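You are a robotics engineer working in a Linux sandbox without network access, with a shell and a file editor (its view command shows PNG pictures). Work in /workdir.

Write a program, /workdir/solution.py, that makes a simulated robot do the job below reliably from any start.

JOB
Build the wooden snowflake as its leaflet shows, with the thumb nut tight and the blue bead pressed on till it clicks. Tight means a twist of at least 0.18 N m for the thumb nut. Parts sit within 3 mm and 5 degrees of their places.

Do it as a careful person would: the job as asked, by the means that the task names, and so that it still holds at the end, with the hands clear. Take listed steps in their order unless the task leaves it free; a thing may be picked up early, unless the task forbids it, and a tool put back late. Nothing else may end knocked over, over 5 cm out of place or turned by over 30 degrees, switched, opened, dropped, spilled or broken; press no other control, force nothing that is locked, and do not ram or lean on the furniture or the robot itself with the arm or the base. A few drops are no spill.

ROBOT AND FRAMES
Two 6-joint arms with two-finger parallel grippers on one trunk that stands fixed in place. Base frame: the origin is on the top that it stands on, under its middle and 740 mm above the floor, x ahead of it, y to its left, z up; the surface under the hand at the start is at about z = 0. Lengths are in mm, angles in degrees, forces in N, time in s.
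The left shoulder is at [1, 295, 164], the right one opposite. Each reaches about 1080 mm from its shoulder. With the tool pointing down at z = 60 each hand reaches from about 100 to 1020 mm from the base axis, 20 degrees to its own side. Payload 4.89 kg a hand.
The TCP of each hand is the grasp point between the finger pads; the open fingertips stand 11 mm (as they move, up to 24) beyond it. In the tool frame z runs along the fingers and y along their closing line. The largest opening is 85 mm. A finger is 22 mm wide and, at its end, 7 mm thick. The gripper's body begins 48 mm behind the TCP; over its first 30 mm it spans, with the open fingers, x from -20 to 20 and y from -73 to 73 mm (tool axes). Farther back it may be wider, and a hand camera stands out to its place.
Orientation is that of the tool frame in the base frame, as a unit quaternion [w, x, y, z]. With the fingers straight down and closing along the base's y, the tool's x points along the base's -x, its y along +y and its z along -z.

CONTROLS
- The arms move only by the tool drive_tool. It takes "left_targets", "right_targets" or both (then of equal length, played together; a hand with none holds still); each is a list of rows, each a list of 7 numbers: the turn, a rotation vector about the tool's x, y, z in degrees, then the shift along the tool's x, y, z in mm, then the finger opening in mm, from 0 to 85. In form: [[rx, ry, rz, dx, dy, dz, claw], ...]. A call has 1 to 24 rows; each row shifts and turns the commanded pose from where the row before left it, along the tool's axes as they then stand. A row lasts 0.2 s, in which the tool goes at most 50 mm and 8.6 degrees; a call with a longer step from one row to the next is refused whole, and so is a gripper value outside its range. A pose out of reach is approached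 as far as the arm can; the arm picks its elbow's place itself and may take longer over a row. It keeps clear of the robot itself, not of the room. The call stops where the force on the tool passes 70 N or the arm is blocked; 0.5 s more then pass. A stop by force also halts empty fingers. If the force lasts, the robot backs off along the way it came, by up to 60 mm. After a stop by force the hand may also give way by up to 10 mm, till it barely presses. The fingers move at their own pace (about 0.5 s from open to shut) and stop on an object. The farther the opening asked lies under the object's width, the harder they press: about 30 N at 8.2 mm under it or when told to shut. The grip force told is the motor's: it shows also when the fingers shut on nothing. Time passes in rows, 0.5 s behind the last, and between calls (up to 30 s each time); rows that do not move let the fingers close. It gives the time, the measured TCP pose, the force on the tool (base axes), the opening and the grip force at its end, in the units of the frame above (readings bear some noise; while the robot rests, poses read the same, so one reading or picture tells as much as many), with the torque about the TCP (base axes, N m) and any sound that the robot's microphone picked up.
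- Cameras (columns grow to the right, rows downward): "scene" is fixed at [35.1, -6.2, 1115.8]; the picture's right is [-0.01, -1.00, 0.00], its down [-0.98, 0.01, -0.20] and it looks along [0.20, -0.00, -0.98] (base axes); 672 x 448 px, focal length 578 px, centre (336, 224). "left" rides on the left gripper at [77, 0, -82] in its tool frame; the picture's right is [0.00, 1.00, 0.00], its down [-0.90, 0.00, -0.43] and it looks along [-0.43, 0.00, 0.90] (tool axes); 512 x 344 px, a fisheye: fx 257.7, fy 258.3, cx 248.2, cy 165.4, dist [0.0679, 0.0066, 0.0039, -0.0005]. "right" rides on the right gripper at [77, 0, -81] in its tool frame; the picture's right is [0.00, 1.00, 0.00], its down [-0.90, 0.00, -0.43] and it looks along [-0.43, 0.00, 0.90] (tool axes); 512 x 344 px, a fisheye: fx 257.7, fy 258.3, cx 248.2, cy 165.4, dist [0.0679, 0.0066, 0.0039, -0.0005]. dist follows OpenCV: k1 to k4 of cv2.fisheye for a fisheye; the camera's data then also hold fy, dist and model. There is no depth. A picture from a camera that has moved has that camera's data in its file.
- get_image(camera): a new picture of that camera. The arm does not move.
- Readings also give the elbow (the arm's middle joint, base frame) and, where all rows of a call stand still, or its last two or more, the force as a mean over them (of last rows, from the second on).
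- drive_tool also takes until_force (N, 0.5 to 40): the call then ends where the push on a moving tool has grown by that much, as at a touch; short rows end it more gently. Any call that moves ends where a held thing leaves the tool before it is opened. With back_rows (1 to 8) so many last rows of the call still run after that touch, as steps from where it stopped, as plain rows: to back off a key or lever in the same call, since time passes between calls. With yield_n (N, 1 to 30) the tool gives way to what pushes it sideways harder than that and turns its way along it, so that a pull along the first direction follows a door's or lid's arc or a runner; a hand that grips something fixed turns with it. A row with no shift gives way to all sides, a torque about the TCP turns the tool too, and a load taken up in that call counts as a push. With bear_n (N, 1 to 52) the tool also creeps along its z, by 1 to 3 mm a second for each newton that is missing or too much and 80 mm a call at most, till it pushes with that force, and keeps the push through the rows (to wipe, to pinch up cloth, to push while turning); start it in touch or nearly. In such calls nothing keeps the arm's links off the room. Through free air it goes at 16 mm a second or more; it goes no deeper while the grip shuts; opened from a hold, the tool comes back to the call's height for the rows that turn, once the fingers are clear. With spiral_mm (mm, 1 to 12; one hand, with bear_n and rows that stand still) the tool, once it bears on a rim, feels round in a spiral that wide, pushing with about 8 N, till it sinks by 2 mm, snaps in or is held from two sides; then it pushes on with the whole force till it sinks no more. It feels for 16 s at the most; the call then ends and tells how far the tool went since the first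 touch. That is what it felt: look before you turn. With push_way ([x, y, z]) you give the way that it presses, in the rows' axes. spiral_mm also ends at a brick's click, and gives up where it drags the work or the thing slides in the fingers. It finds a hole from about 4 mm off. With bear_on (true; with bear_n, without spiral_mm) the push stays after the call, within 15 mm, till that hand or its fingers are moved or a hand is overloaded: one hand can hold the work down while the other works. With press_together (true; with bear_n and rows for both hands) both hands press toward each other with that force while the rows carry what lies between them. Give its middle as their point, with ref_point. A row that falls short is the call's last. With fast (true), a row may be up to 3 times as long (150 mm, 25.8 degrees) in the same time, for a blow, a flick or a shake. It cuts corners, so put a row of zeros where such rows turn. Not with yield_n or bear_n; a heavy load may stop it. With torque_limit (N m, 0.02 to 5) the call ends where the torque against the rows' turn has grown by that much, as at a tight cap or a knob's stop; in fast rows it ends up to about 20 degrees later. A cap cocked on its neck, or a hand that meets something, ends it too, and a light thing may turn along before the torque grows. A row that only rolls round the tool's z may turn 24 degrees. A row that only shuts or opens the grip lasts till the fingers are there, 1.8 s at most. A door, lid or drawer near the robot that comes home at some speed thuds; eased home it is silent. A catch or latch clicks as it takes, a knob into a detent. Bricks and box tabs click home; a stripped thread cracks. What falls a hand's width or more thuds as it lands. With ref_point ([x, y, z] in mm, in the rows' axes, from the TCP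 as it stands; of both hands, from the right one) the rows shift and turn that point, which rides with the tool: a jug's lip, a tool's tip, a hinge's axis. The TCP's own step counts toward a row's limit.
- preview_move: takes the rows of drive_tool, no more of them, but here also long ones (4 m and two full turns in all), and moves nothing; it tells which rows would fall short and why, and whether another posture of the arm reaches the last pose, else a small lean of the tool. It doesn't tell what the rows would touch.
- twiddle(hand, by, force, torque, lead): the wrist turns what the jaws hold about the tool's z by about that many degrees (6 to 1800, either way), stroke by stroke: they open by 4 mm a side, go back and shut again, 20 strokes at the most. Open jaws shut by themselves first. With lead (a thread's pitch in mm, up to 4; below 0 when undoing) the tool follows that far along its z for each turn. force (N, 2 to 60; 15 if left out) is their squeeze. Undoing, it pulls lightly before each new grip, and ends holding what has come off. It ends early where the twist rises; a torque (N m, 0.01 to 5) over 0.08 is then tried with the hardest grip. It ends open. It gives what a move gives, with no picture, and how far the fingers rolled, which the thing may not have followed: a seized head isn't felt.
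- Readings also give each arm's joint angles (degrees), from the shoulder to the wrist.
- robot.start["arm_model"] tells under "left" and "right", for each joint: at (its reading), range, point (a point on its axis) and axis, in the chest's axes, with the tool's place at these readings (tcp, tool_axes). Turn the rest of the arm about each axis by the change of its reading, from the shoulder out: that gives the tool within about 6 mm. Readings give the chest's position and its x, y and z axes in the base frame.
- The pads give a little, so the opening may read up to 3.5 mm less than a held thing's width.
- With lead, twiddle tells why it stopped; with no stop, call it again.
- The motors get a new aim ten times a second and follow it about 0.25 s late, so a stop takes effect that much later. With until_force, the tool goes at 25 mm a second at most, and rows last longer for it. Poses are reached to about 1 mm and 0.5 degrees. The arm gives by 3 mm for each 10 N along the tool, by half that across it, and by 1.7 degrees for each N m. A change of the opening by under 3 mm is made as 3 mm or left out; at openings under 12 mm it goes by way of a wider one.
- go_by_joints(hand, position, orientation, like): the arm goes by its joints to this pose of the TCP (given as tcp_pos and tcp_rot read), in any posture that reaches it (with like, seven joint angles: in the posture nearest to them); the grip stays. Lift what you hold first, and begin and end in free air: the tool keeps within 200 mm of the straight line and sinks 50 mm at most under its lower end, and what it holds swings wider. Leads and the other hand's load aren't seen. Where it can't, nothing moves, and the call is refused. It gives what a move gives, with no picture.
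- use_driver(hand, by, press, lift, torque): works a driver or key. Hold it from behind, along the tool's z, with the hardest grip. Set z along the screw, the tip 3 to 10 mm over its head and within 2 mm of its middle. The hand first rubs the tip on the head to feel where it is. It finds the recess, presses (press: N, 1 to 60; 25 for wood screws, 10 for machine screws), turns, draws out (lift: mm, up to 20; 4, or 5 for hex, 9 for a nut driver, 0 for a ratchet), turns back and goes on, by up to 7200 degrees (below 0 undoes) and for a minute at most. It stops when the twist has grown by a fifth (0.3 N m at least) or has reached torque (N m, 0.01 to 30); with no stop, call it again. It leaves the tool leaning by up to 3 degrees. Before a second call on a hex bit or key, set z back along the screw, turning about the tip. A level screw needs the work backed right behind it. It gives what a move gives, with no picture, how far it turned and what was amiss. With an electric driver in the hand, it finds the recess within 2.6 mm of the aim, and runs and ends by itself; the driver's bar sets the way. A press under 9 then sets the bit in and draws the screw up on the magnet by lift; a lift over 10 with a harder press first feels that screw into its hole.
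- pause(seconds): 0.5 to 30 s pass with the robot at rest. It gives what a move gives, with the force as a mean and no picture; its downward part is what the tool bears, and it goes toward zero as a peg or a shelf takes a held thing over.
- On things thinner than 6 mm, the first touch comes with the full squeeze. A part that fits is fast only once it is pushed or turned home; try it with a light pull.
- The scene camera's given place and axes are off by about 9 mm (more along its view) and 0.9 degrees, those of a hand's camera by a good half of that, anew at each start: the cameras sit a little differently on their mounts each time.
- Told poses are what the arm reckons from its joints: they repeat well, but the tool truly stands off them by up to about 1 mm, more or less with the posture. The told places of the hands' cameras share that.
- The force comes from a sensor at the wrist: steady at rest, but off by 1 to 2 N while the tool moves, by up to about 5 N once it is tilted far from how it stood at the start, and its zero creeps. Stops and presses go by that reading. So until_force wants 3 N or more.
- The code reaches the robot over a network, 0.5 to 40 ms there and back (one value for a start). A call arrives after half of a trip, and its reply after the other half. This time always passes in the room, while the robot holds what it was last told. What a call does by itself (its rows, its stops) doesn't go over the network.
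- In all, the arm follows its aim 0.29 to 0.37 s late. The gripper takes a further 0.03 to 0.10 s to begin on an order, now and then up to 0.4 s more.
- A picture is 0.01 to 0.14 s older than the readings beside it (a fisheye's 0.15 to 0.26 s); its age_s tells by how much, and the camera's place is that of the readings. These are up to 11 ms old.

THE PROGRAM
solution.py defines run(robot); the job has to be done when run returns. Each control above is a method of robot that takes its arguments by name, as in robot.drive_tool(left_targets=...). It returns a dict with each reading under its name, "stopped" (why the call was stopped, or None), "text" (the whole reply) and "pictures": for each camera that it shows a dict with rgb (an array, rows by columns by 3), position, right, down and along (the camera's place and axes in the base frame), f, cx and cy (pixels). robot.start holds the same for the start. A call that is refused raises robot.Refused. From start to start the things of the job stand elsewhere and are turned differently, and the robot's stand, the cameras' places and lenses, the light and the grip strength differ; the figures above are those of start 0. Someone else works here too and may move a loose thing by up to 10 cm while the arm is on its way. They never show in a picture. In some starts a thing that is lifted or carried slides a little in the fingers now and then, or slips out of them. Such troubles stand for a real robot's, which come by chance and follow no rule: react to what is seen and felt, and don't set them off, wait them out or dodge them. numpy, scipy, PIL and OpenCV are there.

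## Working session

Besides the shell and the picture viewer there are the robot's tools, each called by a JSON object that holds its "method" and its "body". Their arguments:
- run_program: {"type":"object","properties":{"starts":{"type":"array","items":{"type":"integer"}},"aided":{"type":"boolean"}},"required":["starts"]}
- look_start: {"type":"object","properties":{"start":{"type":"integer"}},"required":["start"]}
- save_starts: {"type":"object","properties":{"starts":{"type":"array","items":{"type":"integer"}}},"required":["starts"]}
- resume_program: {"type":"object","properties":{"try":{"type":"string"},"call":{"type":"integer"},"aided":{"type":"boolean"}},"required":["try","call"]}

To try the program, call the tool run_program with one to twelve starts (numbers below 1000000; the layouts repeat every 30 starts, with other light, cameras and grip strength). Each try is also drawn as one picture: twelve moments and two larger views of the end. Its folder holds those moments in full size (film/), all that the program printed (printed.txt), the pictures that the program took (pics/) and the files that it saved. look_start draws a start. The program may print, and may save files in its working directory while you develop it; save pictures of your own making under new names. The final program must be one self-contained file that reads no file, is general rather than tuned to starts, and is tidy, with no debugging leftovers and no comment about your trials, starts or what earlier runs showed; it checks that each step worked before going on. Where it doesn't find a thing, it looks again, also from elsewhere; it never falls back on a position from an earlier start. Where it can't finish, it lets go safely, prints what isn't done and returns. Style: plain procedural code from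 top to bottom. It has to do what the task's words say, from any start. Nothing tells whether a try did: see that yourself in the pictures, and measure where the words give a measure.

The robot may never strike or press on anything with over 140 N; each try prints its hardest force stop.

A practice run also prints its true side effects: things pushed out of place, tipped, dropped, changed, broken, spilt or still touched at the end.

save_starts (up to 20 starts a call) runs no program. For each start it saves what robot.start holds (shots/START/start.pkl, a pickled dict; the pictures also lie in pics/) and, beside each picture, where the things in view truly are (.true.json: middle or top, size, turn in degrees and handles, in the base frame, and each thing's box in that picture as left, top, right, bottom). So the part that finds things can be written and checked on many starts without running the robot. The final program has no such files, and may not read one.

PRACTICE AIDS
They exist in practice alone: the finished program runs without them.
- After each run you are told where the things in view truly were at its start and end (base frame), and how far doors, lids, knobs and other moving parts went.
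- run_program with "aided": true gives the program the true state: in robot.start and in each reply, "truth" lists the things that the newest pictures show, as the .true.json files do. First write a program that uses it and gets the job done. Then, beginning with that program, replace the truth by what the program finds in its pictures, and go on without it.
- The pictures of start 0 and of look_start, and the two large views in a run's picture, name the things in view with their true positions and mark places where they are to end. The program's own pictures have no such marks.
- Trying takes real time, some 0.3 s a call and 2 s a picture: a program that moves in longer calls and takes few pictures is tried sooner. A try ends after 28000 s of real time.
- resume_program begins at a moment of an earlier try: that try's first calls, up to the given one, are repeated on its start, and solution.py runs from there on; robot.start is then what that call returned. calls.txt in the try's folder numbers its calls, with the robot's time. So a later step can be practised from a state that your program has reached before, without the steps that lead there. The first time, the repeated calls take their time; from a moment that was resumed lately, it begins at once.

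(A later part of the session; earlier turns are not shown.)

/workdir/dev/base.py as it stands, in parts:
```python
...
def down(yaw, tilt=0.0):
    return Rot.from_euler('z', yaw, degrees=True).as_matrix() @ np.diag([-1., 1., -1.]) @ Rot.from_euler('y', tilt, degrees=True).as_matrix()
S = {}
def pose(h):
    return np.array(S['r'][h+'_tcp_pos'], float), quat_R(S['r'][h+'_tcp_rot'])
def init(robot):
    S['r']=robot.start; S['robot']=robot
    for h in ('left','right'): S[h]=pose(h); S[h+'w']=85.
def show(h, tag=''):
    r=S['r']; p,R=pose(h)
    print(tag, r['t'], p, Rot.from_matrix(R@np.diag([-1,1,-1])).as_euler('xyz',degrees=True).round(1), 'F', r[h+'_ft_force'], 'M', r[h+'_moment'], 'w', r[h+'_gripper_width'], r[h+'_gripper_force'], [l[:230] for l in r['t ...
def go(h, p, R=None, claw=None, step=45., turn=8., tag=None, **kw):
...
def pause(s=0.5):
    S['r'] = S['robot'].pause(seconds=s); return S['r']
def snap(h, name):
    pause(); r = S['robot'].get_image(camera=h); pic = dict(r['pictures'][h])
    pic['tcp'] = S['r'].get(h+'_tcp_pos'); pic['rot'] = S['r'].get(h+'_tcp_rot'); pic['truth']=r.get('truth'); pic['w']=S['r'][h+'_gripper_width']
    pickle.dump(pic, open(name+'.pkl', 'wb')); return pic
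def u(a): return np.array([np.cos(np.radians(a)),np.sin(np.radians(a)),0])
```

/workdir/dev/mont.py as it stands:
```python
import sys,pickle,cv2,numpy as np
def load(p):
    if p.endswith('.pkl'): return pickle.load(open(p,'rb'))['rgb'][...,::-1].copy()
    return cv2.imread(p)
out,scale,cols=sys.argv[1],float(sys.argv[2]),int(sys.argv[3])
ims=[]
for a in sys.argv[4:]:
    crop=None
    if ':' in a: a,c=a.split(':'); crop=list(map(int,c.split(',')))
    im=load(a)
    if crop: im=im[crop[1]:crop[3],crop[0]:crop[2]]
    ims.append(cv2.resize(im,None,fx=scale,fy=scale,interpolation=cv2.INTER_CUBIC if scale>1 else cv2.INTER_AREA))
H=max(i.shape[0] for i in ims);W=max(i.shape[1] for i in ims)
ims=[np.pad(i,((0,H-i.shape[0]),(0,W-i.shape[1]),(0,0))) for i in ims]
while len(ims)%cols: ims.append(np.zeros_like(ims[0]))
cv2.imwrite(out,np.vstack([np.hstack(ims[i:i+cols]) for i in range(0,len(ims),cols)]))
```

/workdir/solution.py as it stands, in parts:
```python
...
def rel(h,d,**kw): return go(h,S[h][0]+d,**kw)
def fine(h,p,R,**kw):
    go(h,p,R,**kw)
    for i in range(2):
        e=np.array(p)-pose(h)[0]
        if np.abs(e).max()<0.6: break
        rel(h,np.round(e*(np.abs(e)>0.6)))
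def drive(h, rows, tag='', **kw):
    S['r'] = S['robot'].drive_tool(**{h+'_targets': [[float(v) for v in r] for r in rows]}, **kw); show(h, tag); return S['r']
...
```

View /workdir/pics/a.png

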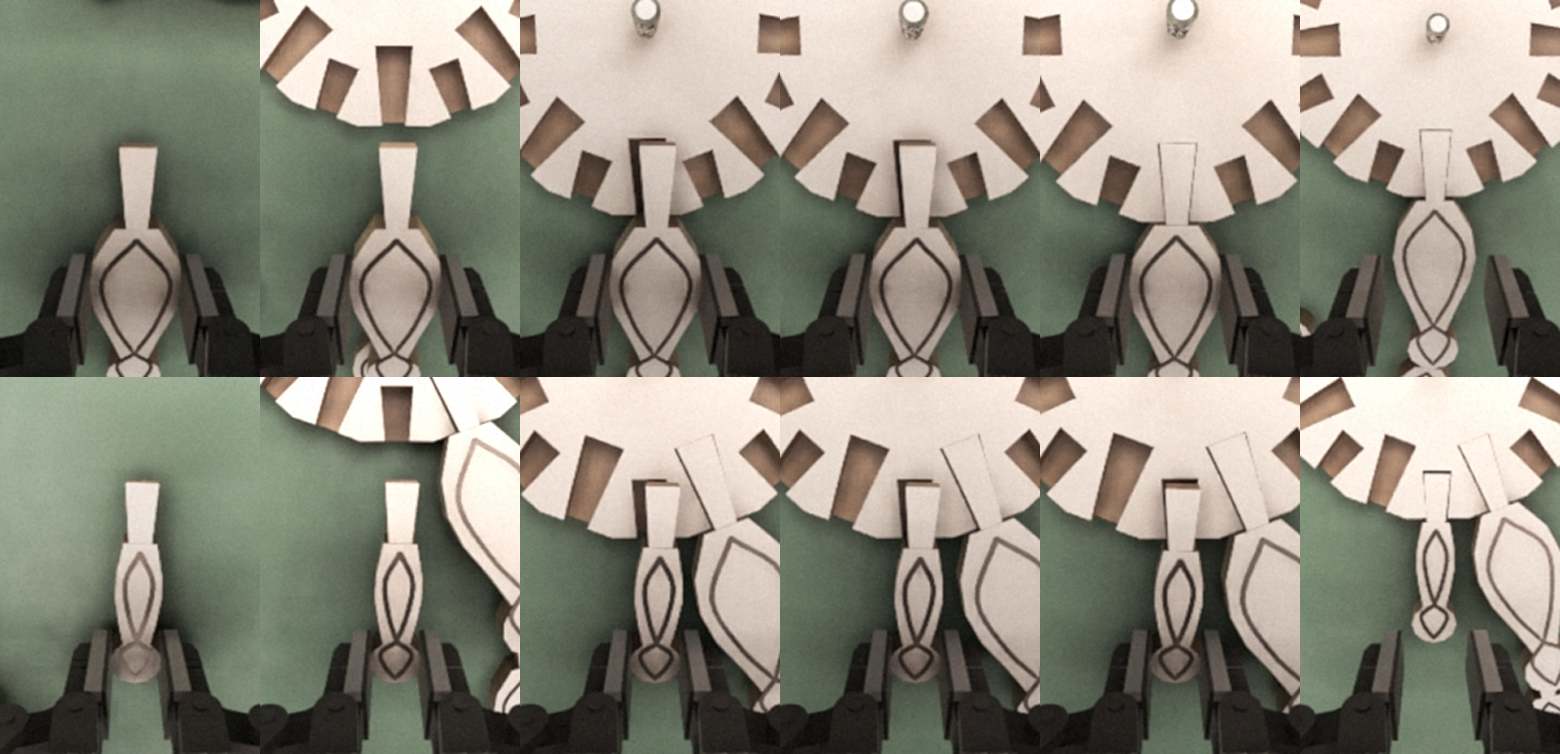

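```bash
cd /workdir; cat > dev/kin0.py <<'E'
SIDE={'left':-1.0,'right':1.0}
UP=np.array([0,0,1.])
def unit(v): return v/np.linalg.norm(v,axis=-1,keepdims=True)
def arm_shape(h,p,R):
    s=SIDE[h]; base=np.array([60,-420*s,164.])
    zt=R[...,2]; W=p-242*zt; d=W-base; r=np.hypot(d[...,0],d[...,1])
    phi=np.arctan2(d[...,1],d[...,0])-s*np.arcsin(np.minimum(134/r,1))
    f=np.stack([np.cos(phi),np.sin(phi),0*phi],-1); n=s*np.cross(UP,f)
    e5=unit(-s*np.cross(n,zt)); V=W-100*e5
    a=((V-base)*f).sum(-1); b=V[...,2]-164; D=np.hypot(a,b)
    ce=(D*D-425**2-392**2)/(2*425*392); el=np.arccos(np.clip(ce,-1,1))
    lift=np.arctan2(a,b)-np.arctan2(392*np.sin(el),425+392*np.cos(el))
    q4=lift+el+np.pi/2-(np.arctan2((e5*f).sum(-1),e5[...,2])+np.pi/2)%(2*np.pi)+np.pi/2
    q5=np.arccos((n*zt).sum(-1))
    q6=s*np.arctan2((np.cross(-e5,R[...,0])*zt).sum(-1),(-e5*R[...,0]).sum(-1))
    q=np.degrees(np.stack([s*((phi+np.pi)%(2*np.pi)-np.pi),lift,el,q4,q5,q6],-1))
    E=base+425*(np.sin(lift)[...,None]*f+np.cos(lift)[...,None]*UP)
    B=base+0*E
    caps={'base':(B-164*UP,B-100*UP,75),'pan':(B-100*UP,B+20*UP,60),'sh':(B+38*n,B+158*n,60),'upper':(B+138*n,B+138*n+(E-B)*400/425,50),
      'elbow':(E+27*n,E+147*n,55),'fore':(E+7*n,V-127*n,38),'w1':(V-140*n,V,40),'w2':(V-10*e5,W+10*e5,40),'w3':(W-20*zt,W+60*zt,40),
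      'body':(p-160*zt,p-95*zt,42),'knuck':(p-55*zt-50*R[...,1],p-55*zt+50*R[...,1],22),'f1':(p-40*zt+48*R[...,1],p+5*zt+48*R[...,1],12),'f2':(p-40*zt-48*R[...,1],p+5*zt-48*R[...,1],12),'cam':(p-95*zt+80*R[...,0],p-95*zt+80*R[...,0],25)}
    return q,caps,(r>134)&(ce<1)
def capdist(A,B,n=14):
    t=np.linspace(0,1,n)[:,None]; P=A[0]+t*(A[1]-A[0]); d=B[1]-B[0]
    s=np.clip((P-B[0])@d/(d@d+1e-9),0,1); return np.linalg.norm(P-B[0]-s[:,None]*d,axis=1).min()-A[2]-B[2]
def lean_R(yaw,lean,way):
    return Rot.from_rotvec(np.radians(lean)*np.array([-np.sin(np.radians(way)),np.cos(np.radians(way)),0])).as_matrix()@down(yaw)
E
cat > dev/e5.py <<'E'
import re
def prev(h,poses,w=85):
    p0,R0=S[h]; rows=[]
    for p,R in poses:
        rows.append([*map(float,np.degrees(Rot.from_matrix(R0.T@R).as_rotvec())),*map(float,R0.T@(p-p0)),w]); p0,R0=p,R
    return S['robot'].preview_move(**{h+'_targets':rows})['text']
def run(robot):
    init(robot); rng=np.random.default_rng(0); out=[]
    for h in ('left','right'): print(arm_shape(h,*pose(h))[0],robot.start[h+'_joint angles'])
    go('left',[350,500,350],down(0)); h='right'
    go(h,[450,-330,250],down(0))
    base=np.array([60,-420,0.]); t0=time.time()
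    for i in range(260):
        th=rng.uniform(-40,100); lean=rng.choice([0,rng.uniform(5,45),rng.uniform(5,45)]); way=th+rng.uniform(-120,120); yaw=th-20+rng.uniform(-120,120); z=rng.choice([25,25,60,150])
        R=lean_R(yaw,lean,way); a=base+400*u(th)+z*UP; b=base+40*u(th)+z*UP; w=float(rng.choice([85,40]))
        out.append(('self',h,a,b,R,w,prev(h,[(base+400*u(th/2)+200*UP,down(th/2)),(a,R),(b,R)],w)))
    for i in range(100):
        yaw=rng.uniform(-60,170); y=rng.uniform(-200,120); z=rng.choice([25,60,150,250]); R=down(yaw)
        a=np.array([350,y,z]); b=np.array([-50,y,z]); w=float(rng.choice([85,40]))
        out.append(('mast',h,a,b,R,w,prev(h,[(np.array([400,-100,200.]),down(40)),(a,R),(b,R)],w)))
    for i in range(60):
        yaw=rng.uniform(-60,170); x=rng.uniform(100,400); z=rng.choice([25,60,150,250]); R=down(yaw)
        a=np.array([x+100,100,z]); b=np.array([x,500,z]); w=85.
        out.append(('other',h,a,b,R,w,prev(h,[(np.array([400,-100,200.]),down(40)),(a,R),(b,R)],w)))
    print(time.time()-t0)
    pickle.dump((out,pose('left')),open('prev.pkl','wb'))
    go(h,[330,-200,330],down(90)); go('left',[330,60,330],down(0,-70)); snap('left','other0')
    S['r']=robot.go_by_joints(hand='right',position=[330.,-200.,330.],orientation=[float(v) for v in np.roll(Rot.from_matrix(down(90)).as_quat(),1)]); show('right','gbj')
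    S['r']=robot.go_by_joints(hand='right',position=[330.4,-200.4,330.4],orientation=[float(v) for v in np.roll(Rot.from_matrix(down(90.2)).as_quat(),1)]); show('right','gbj')
    S['r']=robot.go_by_joints(hand='right',position=[330.8,-200.8,330.8],orientation=[float(v) for v in np.roll(Rot.from_matrix(down(90.4)).as_quat(),1)]); show('right','gbj')
    pause(); show('right')
E
cat dev/base.py dev/kin0.py dev/e5.py > solution.py
```

```text
(no output)
```

{"method": "run_program", "body": {"starts": [0]}}

```text
start 0: the program ran to its end; ended at 21 s after 430 calls; force stops 0; side effects: none; picture: runs/008_start0/film.png
truly, at the start (base frame, mm): snowflake hub middle [204.0, 95.0, 25.0], turned 72.0 degrees; long snowflake arm middle [285.0, 280.0, 6.0], turned 3.0 degrees; short snowflake arm middle [126.0, -282.0, 6.0], turned 117.0 degrees; long snowflake arm middle [378.0, 181.0, 6.0], turned 25.0 degrees; short snowflake arm middle [439.0, -131.0, 6.0], turned -92.0 degrees; long snowflake arm middle [306.0, 422.0, 6.0], turned -63.0 degrees; short snowflake arm middle [241.0, -280.0, 6.0], turned -22.0 degrees; long snowflake arm middle [157.0, 316.0, 6.0], turned 109.0 degrees; short snowflake arm middle [339.0, -398.0, 6.0], turned 145.0 degrees; long snowflake arm middle [429.0, 273.0, 6.0], turned -7.0 degrees; short snowflake arm middle [348.0, -84.0, 6.0], turned 153.0 degrees; long snowflake arm middle [432.0, 337.0, 6.0], turned 5.0 degrees; short snowflake arm middle [394.0, 92.0, 6.0], turned 179.0 degrees; long snowflake arm middle [521.0, 399.0, 6.0], turned 1.0 degrees; short snowflake arm middle [312.0, -183.0, 6.0], turned 80.0 degrees; long snowflake arm middle [514.0, 476.0, 6.0], turned 16.0 degrees
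truly, at the end (base frame, mm): snowflake hub middle [204.0, 95.0, 25.0], turned 72.0 degrees; long snowflake arm middle [285.0, 280.0, 6.0], turned 3.0 degrees; short snowflake arm middle [126.0, -282.0, 6.0], turned 117.0 degrees; long snowflake arm middle [378.0, 181.0, 6.0], turned 25.0 degrees; short snowflake arm middle [439.0, -131.0, 6.0], turned -92.0 degrees; long snowflake arm middle [306.0, 422.0, 6.0], turned -63.0 degrees; short snowflake arm middle [241.0, -280.0, 6.0], turned -22.0 degrees; long snowflake arm middle [157.0, 316.0, 6.0], turned 109.0 degrees; short snowflake arm middle [339.0, -398.0, 6.0], turned 145.0 degrees; long snowflake arm middle [429.0, 273.0, 6.0], turned -7.0 degrees; short snowflake arm middle [348.0, -84.0, 6.0], turned 153.0 degrees; long snowflake arm middle [432.0, 337.0, 6.0], turned 5.0 degrees; short snowflake arm middle [394.0, 92.0, 6.0], turned 179.0 degrees; long snowflake arm middle [521.0, 399.0, 6.0], turned 1.0 degrees; short snowflake arm middle [312.0, -183.0, 6.0], turned 80.0 degrees; long snowflake arm middle [514.0, 476.0, 6.0], turned 16.0 degrees
[25.35 17.04 71.37 88.56 89.95 25.47] [25.4, 17.1, 0.0, 71.3, 88.4, 90.0, 25.4]
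[-11.17 -34.19 126.52  92.33  90.   -11.17] [-11.2, -34.2, 0.0, 126.6, 92.4, 90.0, -11.2]
61.00029110908508
gbj 18.6 [ 329.8 -200.1  330.6] [-0.1  0.1 90.2] F [-0.2, 0.1, 0.1] M [0.0, -0.05, 0.0] w 85.1 0.0 []
gbj 19.5 [ 329.8 -200.1  330.6] [-0.1  0.1 90.2] F [-0.4, -0.2, 0.0] M [0.04, -0.07, 0.0] w 85.1 0.1 []
gbj 20.4 [ 330.7 -201.1  330.4] [-0.1  0.1 90.2] F [-0.1, -0.3, 0.2] M [0.06, -0.03, -0.03] w 85.1 0.0 []
 21.4 [ 330.7 -201.1  330.5] [-0.1  0.1 90.2] F [-0.1, -0.5, 0.4] M [0.08, -0.02, -0.02] w 85.1 0.0 []
```

```bash
cd /workdir; cat dev/base.py dev/kin0.py > dev/lib0.py; cd dev; cat > t8.py <<'E'
from lib0 import *
import re,collections
out,lp=pickle.load(open('../runs/008_start0/prev.pkl','rb'))
print(collections.Counter((o[0],re.sub(r'[\d.]+','#',o[6])[:150]) for o in out).most_common(14))
_,LC,_=arm_shape('left',*lp)
res=collections.defaultdict(list)
for kind,h,a,b,R,w,txt in out:
    m=re.search(r"short: row 3 \(row 3: the arm would meet (.*?); short by ([\d.]+) mm and ([\d.]+)",txt)
    if not m or float(m[3])>1.5: continue
    p=b+unit(a-b)*float(m[2]); q,C,ok=arm_shape(h,p,R)
    if kind=='mast':
        r0=np.hypot(*p[:2]); 
        D=sorted((capdist(C[i],C[j]),i,j) for i in ('w1','w2','w3','body','knuck','f1','f2','cam') for j in ('base','pan','sh','upper'))
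        if D[0][0]>25: 
            e=sorted((capdist(C[i],(np.array([-50,0,0.]),np.array([50,0,0.])+0,0)) ,i) for i in C)
            res['mast'].append((int(p[2]),int(p[0]),int(p[1]),int(np.degrees(np.arctan2(-R[1,0],-R[0,0]))),int(w)))
        continue
    if kind=='self': D=sorted((capdist(C[i],C[j]),i,j) for i in ('w1','w2','w3','body','knuck','f1','f2','cam') for j in ('base','pan','sh','upper'))
    else: D=sorted((capdist(C[i],LC[j]),i,j) for i in C for j in LC)
    res[(kind,)+D[0][1:]].append(round(D[0][0]))
for k,v in res.items(): print(k,sorted(v))
E
python3 t8.py; python3 mont.py ../pics/a.png 1.5 1 ../runs/008_start0/other0.pkl
```

```text
[(('self', "right hand would fall short: row # (row #: the arm would meet the robot's body; short by # mm and # degrees; no clear posture reaches the last pose fr"), 230), (('mast', "right hand would fall short: row # (row #: the arm would meet the robot's body; short by # mm and # degrees; no clear posture reaches the last pose fr"), 47), (('other', 'right hand would fall short: row # (row #: the arm would meet the other arm; short by # mm and # degrees; no clear posture reaches the last pose from '), 46), (('mast', 'every row is in reach'), 34), (('self', "right hand would fall short: row #, # (row #: the arm would meet the robot's body; short by # mm and # degrees; no clear posture reaches the last pose"), 30), (('other', 'right hand would fall short: row # (row #: joint # at its end (# is at the shoulder); short by # mm and # degrees; no clear posture reaches the last p'), 11), (('mast', "right hand would fall short: row # (row #: the arm would meet the robot's body; short by # mm and # degrees; another posture of the arm reaches the la"), 10), (('mast', 'right hand would fall short: row # (row #: the arm would meet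 the other arm; short by # mm and # degrees; no clear posture reaches the last pose from '), 9), (('other', "right hand would fall short: row # (row #: the arm would meet the robot's body; short by # mm and # degrees; no clear posture reaches the last pose fr"), 1), (('other', 'right hand would fall short: row # (row #: the arm is stretched; short by # mm and # degrees; no clear posture reaches the last pose from here)'), 1), (('other', 'right hand would fall short: row # (row #: the arm is stretched; short by # mm and # degrees; no clear posture reaches the last pose from here; it doe'), 1)]
('self', 'w1', 'pan') [38, 38, 38, 38, 38, 38, 38, 38, 38, 38, 38, 39, 39, 39, 39, 39, 39, 39, 39, 40, 40, 40, 40, 40, 41, 41, 41, 41, 41, 41, 41, 41, 41, 41, 41, 41, 41, 41, 41, 41, 41, 41, 41, 41, 41, 41, 41, 41, 41, 41, 41, 41, 41, 41, 41, 41, 41, 41, 41, 41, 41, 41, 41, 41, 41, 41, 41, 41, 41, 41, 41, 42, 42, 42]
('self', 'w2', 'upper') [37, 37, 37, 37, 37, 38, 40, 40, 41, 41, 41, 41, 42, 42, 42, 42, 43, 43]
('self', 'cam', 'sh') [-2, 3, 7, 7, 11, 13, 13, 13, 13, 14, 14, 14, 15, 15, 15, 16, 16, 16, 16, 17, 17, 18, 19, 19, 19, 20, 20, 20, 22, 22, 23, 23, 23, 23, 23, 23, 23, 25, 25, 25, 26, 28, 37]
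('self', 'knuck', 'sh') [19, 22, 23, 25, 30, 30, 30, 30, 30, 31, 31, 31, 32, 32, 32, 32, 32, 32, 33, 33, 33, 34, 34, 34, 35, 35, 35, 36, 36, 36, 36, 37, 37, 38, 38, 38, 38]
('self', 'f1', 'sh') [6, 8, 9, 12, 14, 17, 18, 18, 18, 19, 20, 21, 22, 22, 24, 24, 24, 29]
('self', 'f1', 'base') [14, 16, 18, 19, 20, 21, 21, 24, 24, 26, 26, 27, 28, 31, 34]
('self', 'f2', 'sh') [11, 12, 13, 19, 19, 25, 27, 28, 31, 38]
('self', 'f1', 'pan') [22, 28]
('self', 'f2', 'pan') [23, 24, 26, 29, 31]
('self', 'f2', 'base') [17, 19, 22, 25, 25, 38]
('self', 'cam', 'base') [167]
('self', 'knuck', 'pan') [25]
mast [(25, 19, -105, 167, 85), (25, 21, -97, -20, 85), (25, 42, -95, -2, 85), (25, 43, -58, 133, 85), (25, 44, -80, -13, 85), (25, 44, -56, 134, 40), (25, 60, 69, 3, 85), (25, 61, -41, 128, 85), (25, 63, -91, 38, 40), (25, 68, 90, 47, 40), (25, 70, -87, -58, 85), (25, 74, -6, 156, 40), (25, 75, 7, 156, 40), (25, 78, -168, 66, 40), (25, 85, -169, 0, 85), (25, 89, -40, 30, 85), (25, 92, 63, -48, 40), (25, 94, 56, 16, 85), (25, 95, -43, -8, 85), (25, 102, 37, 130, 40), (25, 103, 16, 127, 85), (25, 107, -28, -6, 85), (25, 111, 11, 85, 85), (25, 158, -187, -37, 40), (60, 42, -78, -14, 85), (60, 63, 68, -1, 85), (60, 64, 9, 167, 85), (60, 67, -66, 7, 85), (60, 76, -66, 70, 85), (60, 81, 3, 38, 85), (60, 93, 16, 136, 85), (60, 94, -23, 40, 85), (60, 96, 0, -54, 85), (60, 100, -20, 70, 40), (60, 100, 0, 115, 40), (60, 101, -15, 99, 85), (60, 101, 15, 105, 85), (150, -9, -65, 154, 85), (150, 11, -42, 97, 40), (150, 20, -17, 120, 85), (150, 25, -47, 116, 40), (150, 28, 56, 65, 85), (150, 37, 66, -21, 85), (150, 38, -73, 36, 40), (150, 43, 43, -27, 40), (150, 44, 21, 143, 85), (150, 44, 69, 149, 85), (150, 48, 49, -32, 85), (150, 81, 93, 144, 40), (150, 94, 107, 98, 40), (150, 102, 117, -34, 85), (150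, 103, 118, 2, 40), (250, -38, -71, 157, 40), (250, -16, -60, -12, 85), (250, -14, 30, 64, 85), (250, 28, -70, -52, 85), (250, 33, 7, 25, 85), (250, 50, 11, 108, 40), (250, 55, -17, -19, 85), (250, 56, -3, -5, 40), (250, 106, 75, -31, 40), (250, 124, 97, 27, 85), (250, 128, 103, 52, 40), (250, 130, 106, 61, 40), (250, 132, 110, -40, 85)]
('other', 'body', 'upper') [30]
('other', 'w3', 'w2') [14]
('other', 'cam', 'sh') [-1, 2, 3, 12, 18, 20]
('other', 'f2', 'upper') [33]
('other', 'cam', 'upper') [-6, 3, 15]
('other', 'w2', 'knuck') [5]
('other', 'knuck', 'sh') [13, 13, 13, 13, 15, 16, 17, 19, 21, 21, 29]
('other', 'w3', 'f2') [0, 1, 1, 2, 3, 3, 3, 3]
('other', 'body', 'sh') [10, 13, 14, 15, 17, 18, 19, 19, 20, 22, 24]
('other', 'f1', 'sh') [25]
('other', 'body', 'knuck') [-3]
('other', 'knuck', 'upper') [6, 22]
```

View /workdir/pics/a.png

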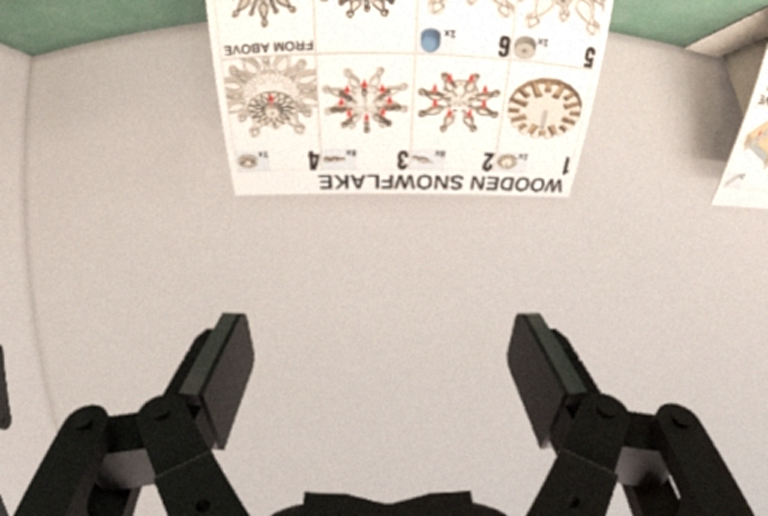

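```bash
cd /workdir; cat > dev/e6.py <<'E'
def sync(h): S[h]=(pose(h)[0],S[h][1])
def run(robot):
    init(robot); h='left'; Z=UP; rng=np.random.default_rng(1)
    hub=np.array([203.8,95.34,0])
    go('right',[500,-330,420],down(0))
    go(h,[330,0,100],down(20)); log=[]
    for i in range(70):
        p=np.array([330,0,100])+rng.uniform(-2.5,2.5,3)+(i%2)*6*Z; y=20+(rng.uniform(-2,2) if i>35 else 0)
        go(h,p,down(y)); log.append((p,y,*pose(h)))
    pickle.dump(log,open('log.pkl','wb'))
    c=np.array([562,-229.5,0]); go(h,[450,-200,100],down(-45),claw=50); go(h,c+100*Z); fine(h,c+29*Z,down(-45),tag='at')
    rel(h,0*Z,claw=25,tag='grip'); snap(h,'cgrip'); off=pose(h)[0]-c
    rel(h,60*Z,tag='lift'); go(h,[350,-100,95]); go(h,hub+95*Z+75*u(-45)); snap(h,'chover'); 
    for lat in (2,1,0):
        fine(h,hub+off*[1,1,0]+83*Z+[lat,0,0],down(-45),tag=f'lat{lat}')
        for j in range(4): rel(h,-2*Z,tag=' dn')
        snap(h,f'cin{lat}')
        if lat: rel(h,8*Z)
    rel(h,-45*Z,step=4,until_force=5,tag='seat'); rel(h,0*Z,claw=48); rel(h,50*Z); snap(h,'cdone')
    c=np.array([266.2,-402.4,0]); go(h,[300,-200,100],down(-60),claw=45); go(h,c+80*Z,tag='over'); snap(h,'npre'); fine(h,c+26*Z,down(-60),tag='at')
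    rel(h,0*Z,claw=18,tag='grip'); snap(h,'ngrip'); off=pose(h)[0]-c; print(off)
    rel(h,60*Z); go(h,[300,-200,90]); go(h,hub+90*Z+30*u(-60)); snap(h,'nhover')
    fine(h,hub+80*Z,down(-60),tag='over'); snap(h,'nover')
    rel(h,-30*Z,step=2,until_force=4,tag='touch'); snap(h,'ntouch')
    for i in range(3):
        S['r']=robot.twiddle(hand=h,by=720,force=15,lead=1.0); show(h,'tw'); print(S['r']['text'][-400:] if i==0 else ''); snap(h,f'ntw{i}')
E
cat dev/lib0.py dev/e6.py > solution.py
```

```text
(no output)
```

{"method": "run_program", "body": {"starts": [0]}}

```text
start 0: the program ran to its end; ended at 253 s after 145 calls; force stops 0; side effects: flake hub is still touched; picture: runs/009_start0/film.png
truly, at the start (base frame, mm): snowflake hub middle [204.0, 95.0, 25.0], turned 72.0 degrees; long snowflake arm middle [285.0, 280.0, 6.0], turned 3.0 degrees; short snowflake arm middle [126.0, -282.0, 6.0], turned 117.0 degrees; long snowflake arm middle [378.0, 181.0, 6.0], turned 25.0 degrees; short snowflake arm middle [439.0, -131.0, 6.0], turned -92.0 degrees; long snowflake arm middle [306.0, 422.0, 6.0], turned -63.0 degrees; short snowflake arm middle [241.0, -280.0, 6.0], turned -22.0 degrees; long snowflake arm middle [157.0, 316.0, 6.0], turned 109.0 degrees; short snowflake arm middle [339.0, -398.0, 6.0], turned 145.0 degrees; long snowflake arm middle [429.0, 273.0, 6.0], turned -7.0 degrees; short snowflake arm middle [348.0, -84.0, 6.0], turned 153.0 degrees; long snowflake arm middle [432.0, 337.0, 6.0], turned 5.0 degrees; short snowflake arm middle [394.0, 92.0, 6.0], turned 179.0 degrees; long snowflake arm middle [521.0, 399.0, 6.0], turned 1.0 degrees; short snowflake arm middle [312.0, -183.0, 6.0], turned 80.0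 degrees; long snowflake arm middle [514.0, 476.0, 6.0], turned 16.0 degrees
truly, at the end (base frame, mm): snowflake hub middle [202.0, 100.0, 25.0], turned -172.0 degrees; long snowflake arm middle [285.0, 280.0, 6.0], turned 3.0 degrees; short snowflake arm middle [126.0, -282.0, 6.0], turned 117.0 degrees; long snowflake arm middle [378.0, 181.0, 6.0], turned 25.0 degrees; short snowflake arm middle [439.0, -131.0, 6.0], turned -92.0 degrees; long snowflake arm middle [306.0, 422.0, 6.0], turned -63.0 degrees; short snowflake arm middle [241.0, -280.0, 6.0], turned -22.0 degrees; long snowflake arm middle [157.0, 316.0, 6.0], turned 109.0 degrees; short snowflake arm middle [339.0, -398.0, 6.0], turned 145.0 degrees; long snowflake arm middle [429.0, 273.0, 6.0], turned -7.0 degrees; short snowflake arm middle [348.0, -84.0, 6.0], turned 153.0 degrees; long snowflake arm middle [432.0, 337.0, 6.0], turned 5.0 degrees; short snowflake arm middle [394.0, 92.0, 6.0], turned 179.0 degrees; long snowflake arm middle [521.0, 399.0, 6.0], turned 1.0 degrees; short snowflake arm middle [312.0, -183.0, 6.0], turned 80.0 degrees; long snowflake arm middle [514.0, 476.0, 6.0], turned 16.0 degrees
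.02] w 32.7 22.9 []
 dn 91.4 [205.4  95.4  75.6] [  0.2   0.1 -45.1] F [0.3, -0.1, -0.2] M [0.01, 0.06, 0.03] w 32.7 23.2 []
lat0 94.2 [203.1  95.4  83.7] [  0.2   0.1 -45.1] F [0.3, -0.1, -0.5] M [0.0, 0.04, -0.02] w 32.7 22.8 []
 dn 95.9 [204.2  95.4  80.7] [  0.2   0.1 -45.1] F [-0.1, -0.2, -0.5] M [0.02, -0.04, 0.0] w 32.7 23.0 []
 dn 96.8 [204.2  95.5  78.9] [  0.2   0.1 -45.1] F [-0.1, 0.0, -0.3] M [0.01, -0.02, 0.01] w 32.7 22.8 []
 dn 97.7 [204.4  95.4  76.5] [  0.2   0.1 -45.1] F [0.2, -0.5, -0.6] M [0.05, 0.0, 0.0] w 32.7 23.0 []
 dn 98.5 [204.3  95.4  74.8] [  0.2   0.1 -45.1] F [0.2, -0.8, 0.2] M [0.11, 0.02, 0.02] w 32.7 23.0 []
seat 102.4 [204.4  95.   39.8] [  0.1   0.  -45.1] F [0.3, 0.1, 0.5] M [-0.06, 0.07, 0.04] w 32.7 22.5 ["stopped in row 12 (left hand): the force on the tool changed by as much as was asked; the commanded pose now lies on the row's line, as far along as the tool got"]
over 109.3 [ 264.6 -402.1   79.8] [  0.2   0.4 -60.1] F [-0.2, 0.2, -0.2] M [-0.04, -0.01, 0.02] w 44.9 0.0 []
at 111.5 [ 265.  -402.8   26. ] [  0.1   0.2 -60.1] F [0.2, 0.1, -0.1] M [0.0, 0.01, 0.03] w 44.9 0.0 []
grip 113.4 [ 265.9 -402.7   25.8] [  0.1   0.2 -60.1] F [0.2, -0.1, 0.1] M [0.01, 0.02, 0.02] w 26.1 26.9 []
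[-0.4 -0.3 25.8]
over 121.2 [202.9  95.1  80. ] [  0.1   0.2 -60.1] F [0.3, -0.1, -0.2] M [0.04, 0.02, 0.02] w 26.1 26.5 []
touch 126.2 [203.8  95.5  59.5] [  0.1   0.2 -60.1] F [0.8, -0.3, 1.0] M [0.03, 0.1, 0.02] w 26.1 26.4 ["stopped in row 13 (left hand): the force on the tool changed by as much as was asked; the commanded pose now lies on the row's line, as far along as the tool got"]
tw 177.6 [204.3  96.5  58.8] [  0.3   1.1 -59.7] F [0.4, -0.2, -0.7] M [0.05, 0.06, 0.0] w 39.3 0.0 ['fingers rolled: 720.0', 'strokes: 6']
0.0, 1.0, 0.0]
right_ft_force: [-1.4, -0.9, 0.3]
right_mean force: [-1.51, -0.82, 0.3]
right_moment: [0.11, -0.21, -0.02]
right_gripper_width: 85.1
right_gripper_force: 0.1
right_joint angles: [-5.8, -7.6, 0.0, 86.3, 78.7, 90.0, -5.9]
right_elbow: [4.9, -406.9, 584.9]
chest position: [-0.1, 0.0, 163.9]
chest axes: [[1.0, 0.0, 0.0], [0.0, 1.0, 0.0], [0.0, 0.0, 1.0]]
fingers rolled: 720.0
strokes: 6
tw 230.3 [204.8  97.3  63. ] [  1.    1.2 -59.3] F [0.0, -0.3, 0.1] M [0.04, 0.01, -0.01] w 39.3 0.1 ['fingers rolled: 720.0', 'strokes: 6']

tw 252.2 [204.2  98.1  67.7] [  1.7   0.8 -19.4] F [0.1, 0.6, -0.2] M [-0.08, 0.03, -0.01] w 5.6 27.7 ['fingers rolled: 140.0', 'strokes: 2', 'stopped: the grip shut on nothing']
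```

```bash
cd /workdir; d=$(ls -d runs/* | tail -1); head -19 $d/printed.txt | cut -c1-150; tail -3 $d/calls.txt; cd $d; c=130,40,370,310; python3 ../../dev/mont.py ../../pics/a.png 1.3 5 cgrip.pkl:$c chover.pkl:$c cin2.pkl:$c cin0.pkl:$c cdone.pkl:$c ngrip.pkl:$c nhover.pkl:$c nover.pkl:$c ntouch.pkl:$c ntw2.pkl:$c; python3 - <<'E'
import pickle,numpy as np
np.set_printoptions(precision=1,suppress=True,linewidth=200)
L=pickle.load(open('log.pkl','rb'))
C=np.array([l[0] for l in L]); A=np.array([l[2] for l in L])
for k in range(3):
    o=np.argsort(C[:,k]%1)[::2]; print(C[o,k]%1); print(A[o,k]-np.floor(C[o,k]))
y=np.array([(l[1],np.degrees(np.arctan2(-l[3][1,0],-l[3][0,0]))) for l in L[36:]]); print(y[np.argsort(y[:,0])].T-20)
E
```

```text
at 70.3 [ 560.5 -229.4   28.7] [ -0.1   0.2 -45. ] F [0.2, -0.2, 0.2] M [0.02, 0.01, 0.03] w 50.5 0.0 []
grip 72.2 [ 562.4 -229.6   28.7] [ -0.2   0.2 -45. ] F [0.3, 0.1, 0.2] M [-0.04, 0.0, 0.02] w 33.3 23.3 []
lift 74.4 [ 562.9 -229.5   89.2] [ -0.2   0.2 -45. ] F [0.0, 0.1, -0.1] M [-0.01, -0.03, -0.01] w 33.3 23.8 []
lat2 79.8 [205.3  95.5  84.1] [  0.3  -0.  -45. ] F [0.4, -0.1, -0.4] M [0.04, 0.05, 0.0] w 33.3 23.3 []
 dn 81.6 [206.3  95.3  80.6] [  0.2   0.1 -45.1] F [0.2, 0.0, -0.2] M [0.01, 0.0, 0.01] w 33.3 23.2 []
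 dn 82.5 [206.2  95.2  78.5] [  0.2   0.1 -45.1] F [0.4, -0.3, -0.2] M [0.06, 0.05, 0.01] w 33.3 23.4 []
 dn 83.3 [206.3  95.2  78.2] [  0.2   0.1 -45.1] F [-0.4, 0.4, 3.0] M [0.05, 0.01, 0.01] w 33.3 22.9 []
 dn 84.2 [206.8  94.9  78.1] [  0.1   0.  -45.1] F [-1.2, 1.2, 8.0] M [0.02, -0.04, -0.01] w 32.7 22.9 []
lat1 87.0 [204.3  95.5  83.4] [  0.2   0.1 -45.1] F [-0.1, 0.0, -0.8] M [0.01, 0.0, 0.0] w 32.7 22.6 []
 dn 88.7 [205.5  95.4  82.4] [  0.2   0.1 -45.1] F [0.4, -0.1, -0.7] M [0.02, 0.05, 0.03] w 32.7 22.8 []
 dn 89.6 [205.4  95.4  80.1] [  0.2   0.1 -45.1] F [0.6, -0.3, 0.0] M [0.05, 0.09, 0.03] w 32.7 22.8 []
 dn 90.5 [205.7  95.5  78.2] [  0.2   0.1 -45.1] F [0.2, -0.3, -0.4] M [0.04, 0.04, 0.02] w 32.7 22.9 []
 dn 91.4 [205.4  95.4  75.6] [  0.2   0.1 -45.1] F [0.3, -0.1, -0.2] M [0.01, 0.06, 0.03] w 32.7 23.2 []
lat0 94.2 [203.1  95.4  83.7] [  0.2   0.1 -45.1] F [0.3, -0.1, -0.5] M [0.0, 0.04, -0.02] w 32.7 22.8 []
 dn 95.9 [204.2  95.4  80.7] [  0.2   0.1 -45.1] F [-0.1, -0.2, -0.5] M [0.02, -0.04, 0.0] w 32.7 23.0 []
 dn 96.8 [204.2  95.5  78.9] [  0.2   0.1 -45.1] F [-0.1, 0.0, -0.3] M [0.01, -0.02, 0.01] w 32.7 22.8 []
 dn 97.7 [204.4  95.4  76.5] [  0.2   0.1 -45.1] F [0.2, -0.5, -0.6] M [0.05, 0.0, 0.0] w 32.7 23.0 []
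 dn 98.5 [204.3  95.4  74.8] [  0.2   0.1 -45.1] F [0.2, -0.8, 0.2] M [0.11, 0.02, 0.02] w 32.7 23.0 []
seat 102.4 [204.4  95.   39.8] [  0.1   0.  -45.1] F [0.3, 0.1, 0.5] M [-0.06, 0.07, 0.04] w 32.7 22.5 ["stopped in row 12 (left hand): the force on t
143 252.2 s twiddle
144 253.3 s pause
145 253.3 s get_image
[0.  0.  0.1 0.1 0.1 0.1 0.2 0.2 0.2 0.3 0.3 0.3 0.4 0.4 0.4 0.4 0.5 0.5 0.5 0.5 0.6 0.6 0.6 0.7 0.7 0.7 0.7 0.8 0.8 0.8 0.8 0.9 0.9 0.9 1. ]
[-1.1 -0.7 -0.5 -0.1 -0.7 -0.6 -0.7 -0.8 -0.2 -0.4 -0.1 -0.2 -0.3 -0.5 -0.6  0.  -0.4 -0.4 -0.8 -0.2 -0.4  0.2  0.4  0.1  0.3  0.3  0.2  0.3  0.3 -0.2  0.   0.8  0.   0.6  0.9]
[0.  0.1 0.1 0.1 0.1 0.2 0.2 0.3 0.3 0.3 0.3 0.3 0.3 0.4 0.4 0.4 0.4 0.4 0.4 0.5 0.5 0.6 0.6 0.7 0.7 0.7 0.7 0.7 0.8 0.8 0.8 0.9 0.9 0.9 0.9]
[0.2 0.4 0.2 0.2 0.4 0.3 0.1 0.6 1.  0.9 0.1 0.6 0.  0.4 1.1 1.1 0.2 1.2 0.8 1.2 1.  0.5 0.9 1.  0.9 0.7 1.4 1.1 1.  1.  1.2 1.  1.2 1.2 1.4]
[0.  0.1 0.1 0.1 0.1 0.2 0.2 0.2 0.3 0.3 0.3 0.4 0.4 0.4 0.5 0.5 0.5 0.5 0.5 0.5 0.6 0.6 0.6 0.6 0.6 0.7 0.7 0.8 0.8 0.8 0.9 0.9 0.9 0.9 1. ]
[ 0.1  0.4  0.2 -0.3  0.4 -0.4  0.   0.9  0.   0.6  1.   0.8  0.4  0.7  0.2  0.8  0.5  0.8  0.8  1.   1.1  0.5  0.7  0.7  1.   0.7  0.8  0.9  0.8  1.2  1.5  0.8  1.6  1.   0.9]
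[[-1.9 -1.7 -1.5 -1.5 -1.5 -1.2 -1.1 -1.  -0.9 -0.8 -0.6 -0.5 -0.4 -0.2 -0.2  0.   0.   0.   0.1  0.3  0.3  0.4  0.4  0.4  0.5  0.8  0.9  1.   1.1  1.2  1.4  1.6  1.8  1.9]
 [-1.7 -1.7 -1.7 -1.7 -1.4 -1.2 -1.2 -0.9 -0.7 -0.9 -0.7 -0.7 -0.5 -0.3 -0.2 -0.1 -0.1 -0.2  0.   0.3  0.4  0.4  0.3  0.4  0.6  0.8  0.8  0.9  1.   1.1  1.3  1.6  1.8  1.7]]
```

View /workdir/pics/a.png

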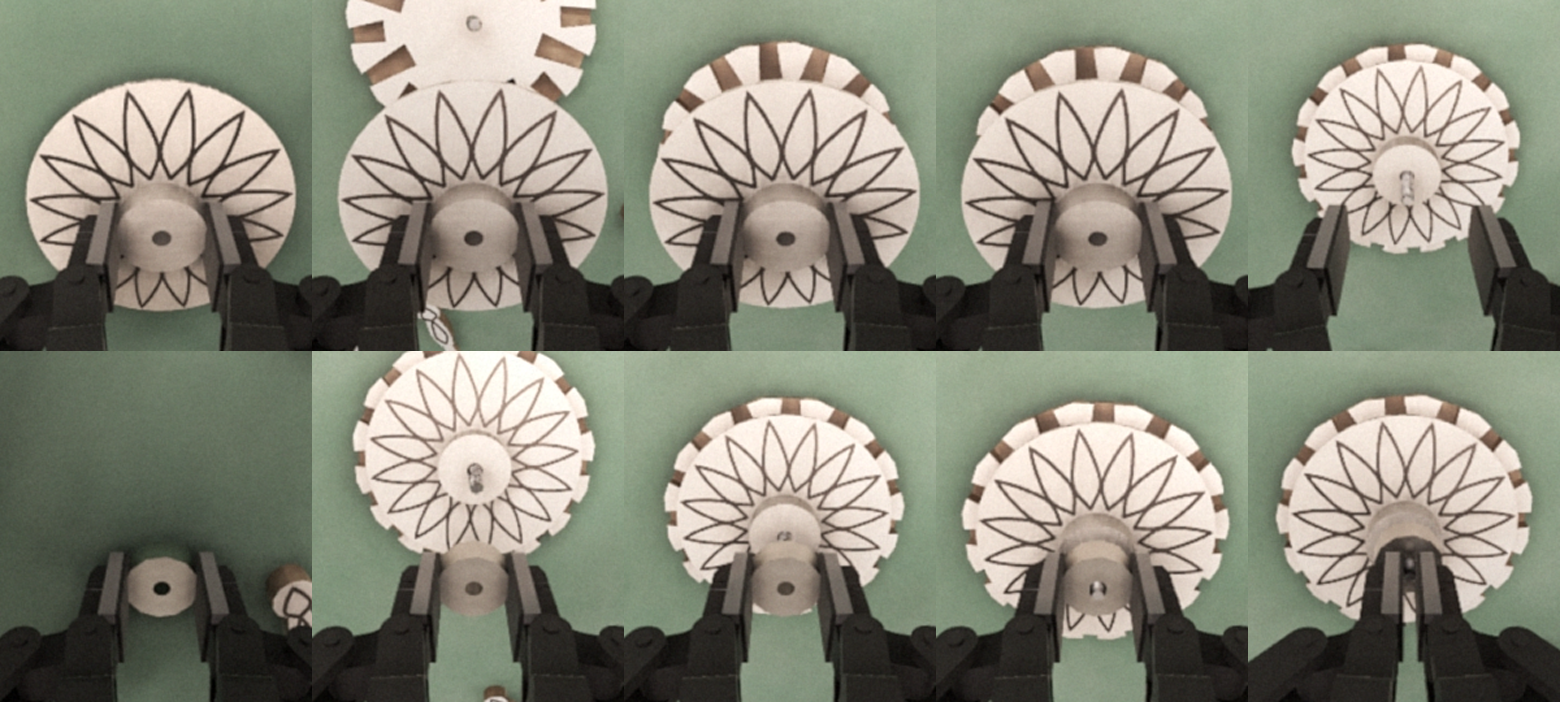

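```bash
cd /workdir; tail -13 runs/009_start0/calls.txt | head -5; cat > dev/e7.py <<'E'
def hubyaw():
    t=S['robot'].get_image(camera='left')['truth']
    return [(x['centre'],x['yaw']) for x in t if 'hub' in x['name']]
def run(robot):
    init(robot); h='left'; Z=UP
    print(robot.start['left_joint angles'], robot.start['text'])
    print(hubyaw())
    for i in range(4):
        drive(h,[[0,0,15,0,0,0,18]]*3,'turn',torque_limit=0.1); print(S['r']['left_joint angles'][-1],hubyaw())
    drive(h,[[0,0,0,0,0,0,36]]*2); drive(h,[[0,0,-24,0,0,0,36]]*13+[[0,0,-18,0,0,0,36]]); drive(h,[[0,0,0,0,0,0,18]]*2); print(S['r']['left_joint angles'][-1],hubyaw())
    for k in range(3):
        for i in range(5):
            drive(h,[[0,0,15,0,0,0,18]]*4,'bear',torque_limit=0.25,bear_n=10); print(S['r']['left_joint angles'][-1],hubyaw())
            if S['r']['stopped']: break
        snap(h,f'n{k}')
        if i<4: break
        drive(h,[[0,0,0,0,0,-2,36]]+[[0,0,0,0,0,0,36]]); drive(h,[[0,0,-20,0,0,0,36]]*15); drive(h,[[0,0,0,0,0,0,18]]*2,'regrip')
E
cat dev/lib0.py dev/e7.py > solution.py
```

```text
133 123.1 s get_image
134 126.2 s drive_tool
135 127.2 s pause
136 127.2 s get_image
137 177.6 s twiddle
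```

{"method": "resume_program", "body": {"try": "runs/009_start0", "call": 135, "aided": true}}

```text
start 0: the program ran to its end; ended at 185 s after 58 calls; force stops 0; side effects: flake rosette is still touched; flake nut is still touched; picture: runs/010_start0/film.png
truly, at the start (base frame, mm): snowflake hub middle [204.0, 95.0, 25.0], turned 72.0 degrees; long snowflake arm middle [285.0, 280.0, 6.0], turned 3.0 degrees; short snowflake arm middle [126.0, -282.0, 6.0], turned 117.0 degrees; long snowflake arm middle [378.0, 181.0, 6.0], turned 25.0 degrees; short snowflake arm middle [439.0, -131.0, 6.0], turned -92.0 degrees; long snowflake arm middle [306.0, 422.0, 6.0], turned -63.0 degrees; short snowflake arm middle [241.0, -280.0, 6.0], turned -22.0 degrees; long snowflake arm middle [157.0, 316.0, 6.0], turned 109.0 degrees; short snowflake arm middle [339.0, -398.0, 6.0], turned 145.0 degrees; long snowflake arm middle [429.0, 273.0, 6.0], turned -7.0 degrees; short snowflake arm middle [348.0, -84.0, 6.0], turned 153.0 degrees; long snowflake arm middle [432.0, 337.0, 6.0], turned 5.0 degrees; short snowflake arm middle [394.0, 92.0, 6.0], turned 179.0 degrees; long snowflake arm middle [521.0, 399.0, 6.0], turned 1.0 degrees; short snowflake arm middle [312.0, -183.0, 6.0], turned 80.0 degrees; long snowflake arm middle [514.0, 476.0, 6.0], turned 16.0 degrees
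truly, at the end (base frame, mm): snowflake hub middle [183.0, 67.0, 25.0], turned 34.0 degrees; long snowflake arm middle [285.0, 280.0, 6.0], turned 3.0 degrees; short snowflake arm middle [126.0, -282.0, 6.0], turned 117.0 degrees; long snowflake arm middle [378.0, 181.0, 6.0], turned 25.0 degrees; short snowflake arm middle [439.0, -131.0, 6.0], turned -92.0 degrees; long snowflake arm middle [306.0, 422.0, 6.0], turned -63.0 degrees; short snowflake arm middle [241.0, -280.0, 6.0], turned -22.0 degrees; long snowflake arm middle [157.0, 316.0, 6.0], turned 109.0 degrees; short snowflake arm middle [339.0, -398.0, 6.0], turned 145.0 degrees; long snowflake arm middle [429.0, 273.0, 6.0], turned -7.0 degrees; short snowflake arm middle [348.0, -84.0, 6.0], turned 153.0 degrees; long snowflake arm middle [432.0, 337.0, 6.0], turned 5.0 degrees; short snowflake arm middle [394.0, 92.0, 6.0], turned 179.0 degrees; long snowflake arm middle [521.0, 399.0, 6.0], turned 1.0 degrees; short snowflake arm middle [312.0, -183.0, 6.0], turned 80.0 degrees; long snowflake arm middle [514.0, 476.0, 6.0], turned 16.0 degrees
]
bear 146.3 [204.5  93.4  56.8] [  0.1   0.2 170.6] F [3.0, 0.1, 9.6] M [-0.2, -0.06, 0.02] w 26.1 28.5 []
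-145.3 [([204.0, 94.0, 25.0], 33.0)]
 148.5 [203.3  94.4  54.5] [ -0.5   0.2 170.5] F [0.1, -0.3, 0.3] M [0.05, 0.01, 0.0] w 36.0 0.2 []
 152.2 [203.4  94.4  54.4] [ -0.3  -0.2 110.4] F [0.0, 0.0, 0.2] M [-0.01, 0.0, 0.0] w 36.0 0.1 []
regrip 153.4 [203.4  94.4  54.5] [ -0.1  -0.2 110.4] F [-0.2, -0.1, 0.7] M [0.03, 0.04, 0.01] w 27.7 25.7 []
bear 154.9 [204.4  94.2  54.5] [-0.1 -0.3 50.6] F [1.9, 1.3, 7.8] M [0.07, 0.04, 0.05] w 27.7 25.0 []
94.9 [([203.0, 94.0, 25.0], 33.0)]
bear 156.5 [204.4  93.4  54.1] [ 0.  -0.3 -9.6] F [1.2, -1.8, 7.2] M [0.01, -0.06, 0.04] w 27.7 24.8 []
34.7 [([203.0, 94.0, 25.0], 33.0)]
bear 158.0 [203.7  93.3  53.2] [  0.3   0.  -69.4] F [0.3, -2.0, 10.0] M [0.05, 0.05, 0.04] w 27.7 24.8 []
-25.0 [([203.0, 95.0, 25.0], 32.0)]
bear 159.7 [203.2  93.7  53. ] [   0.1    0.2 -129.6] F [-1.9, -1.8, 8.2] M [-0.04, 0.06, 0.02] w 27.7 25.1 []
-85.2 [([203.0, 95.0, 25.0], 32.0)]
bear 161.2 [202.8  94.6  52.3] [ -0.2   0.1 170.6] F [-1.7, 1.5, 8.8] M [0.11, 0.05, 0.03] w 27.7 24.5 []
-145.0 [([203.0, 95.0, 25.0], 32.0)]
 163.4 [203.1  94.4  51.4] [ -0.2   0.1 170.5] F [-0.1, -0.5, 0.3] M [0.1, -0.02, 0.01] w 36.3 0.0 []
 167.1 [203.3  94.5  51. ] [ -0.4  -0.2 110.5] F [-0.2, 0.2, 0.2] M [0.01, -0.04, 0.01] w 36.3 0.0 []
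regrip 168.3 [203.3  94.4  52.3] [ -0.4  -0.2 110.5] F [-0.8, 0.1, 4.8] M [0.09, -0.01, -0.01] w 27.7 23.5 []
bear 170.5 [203.5  93.9  52.1] [-0.2 -0.2 50.4] F [1.3, -1.5, 8.1] M [0.01, 0.05, 0.04] w 27.7 29.4 []
94.7 [([203.0, 94.0, 25.0], 32.0)]
bear 172.4 [203.7  93.6  52.1] [ 0.  -0.1 -9.3] F [1.0, 0.9, 10.3] M [-0.14, 0.12, 0.06] w 27.7 29.0 []
34.9 [([203.0, 94.0, 25.0], 30.0)]
bear 173.9 [203.1  94.3  52.2] [  0.2  -0.  -69.3] F [-0.6, 0.7, 9.3] M [0.1, 0.05, 0.03] w 27.7 29.3 []
-25.0 [([203.0, 95.0, 25.0], 22.0)]
bear 175.8 [203.6  93.9  52.1] [   0.3    0.1 -129.4] F [-1.6, -1.4, 11.9] M [0.14, 0.11, 0.07] w 27.1 28.8 []
-85.1 [([203.0, 94.0, 25.0], 10.0)]
bear 177.8 [203.6  93.8  52.2] [ -0.    0.2 170.6] F [-0.5, -1.1, 7.8] M [-0.12, -0.05, 0.05] w 27.1 28.3 []
-145.1 [([203.0, 94.0, 25.0], -15.0)]
 179.9 [203.6  94.8  51.4] [ -0.    0.1 170.5] F [0.5, -0.8, 0.8] M [-0.01, 0.09, 0.0] w 36.3 0.6 []
 183.6 [203.5  94.6  51.4] [ -0.1  -0.3 110.4] F [-0.1, 0.5, 2.7] M [0.0, 0.15, -0.07] w 36.3 0.4 []
regrip 184.8 [203.4  93.9  52.5] [  0.2  -0.1 110.5] F [-0.8, -0.2, 5.5] M [-0.02, 0.08, -0.04] w 18.5 1.2 []
```

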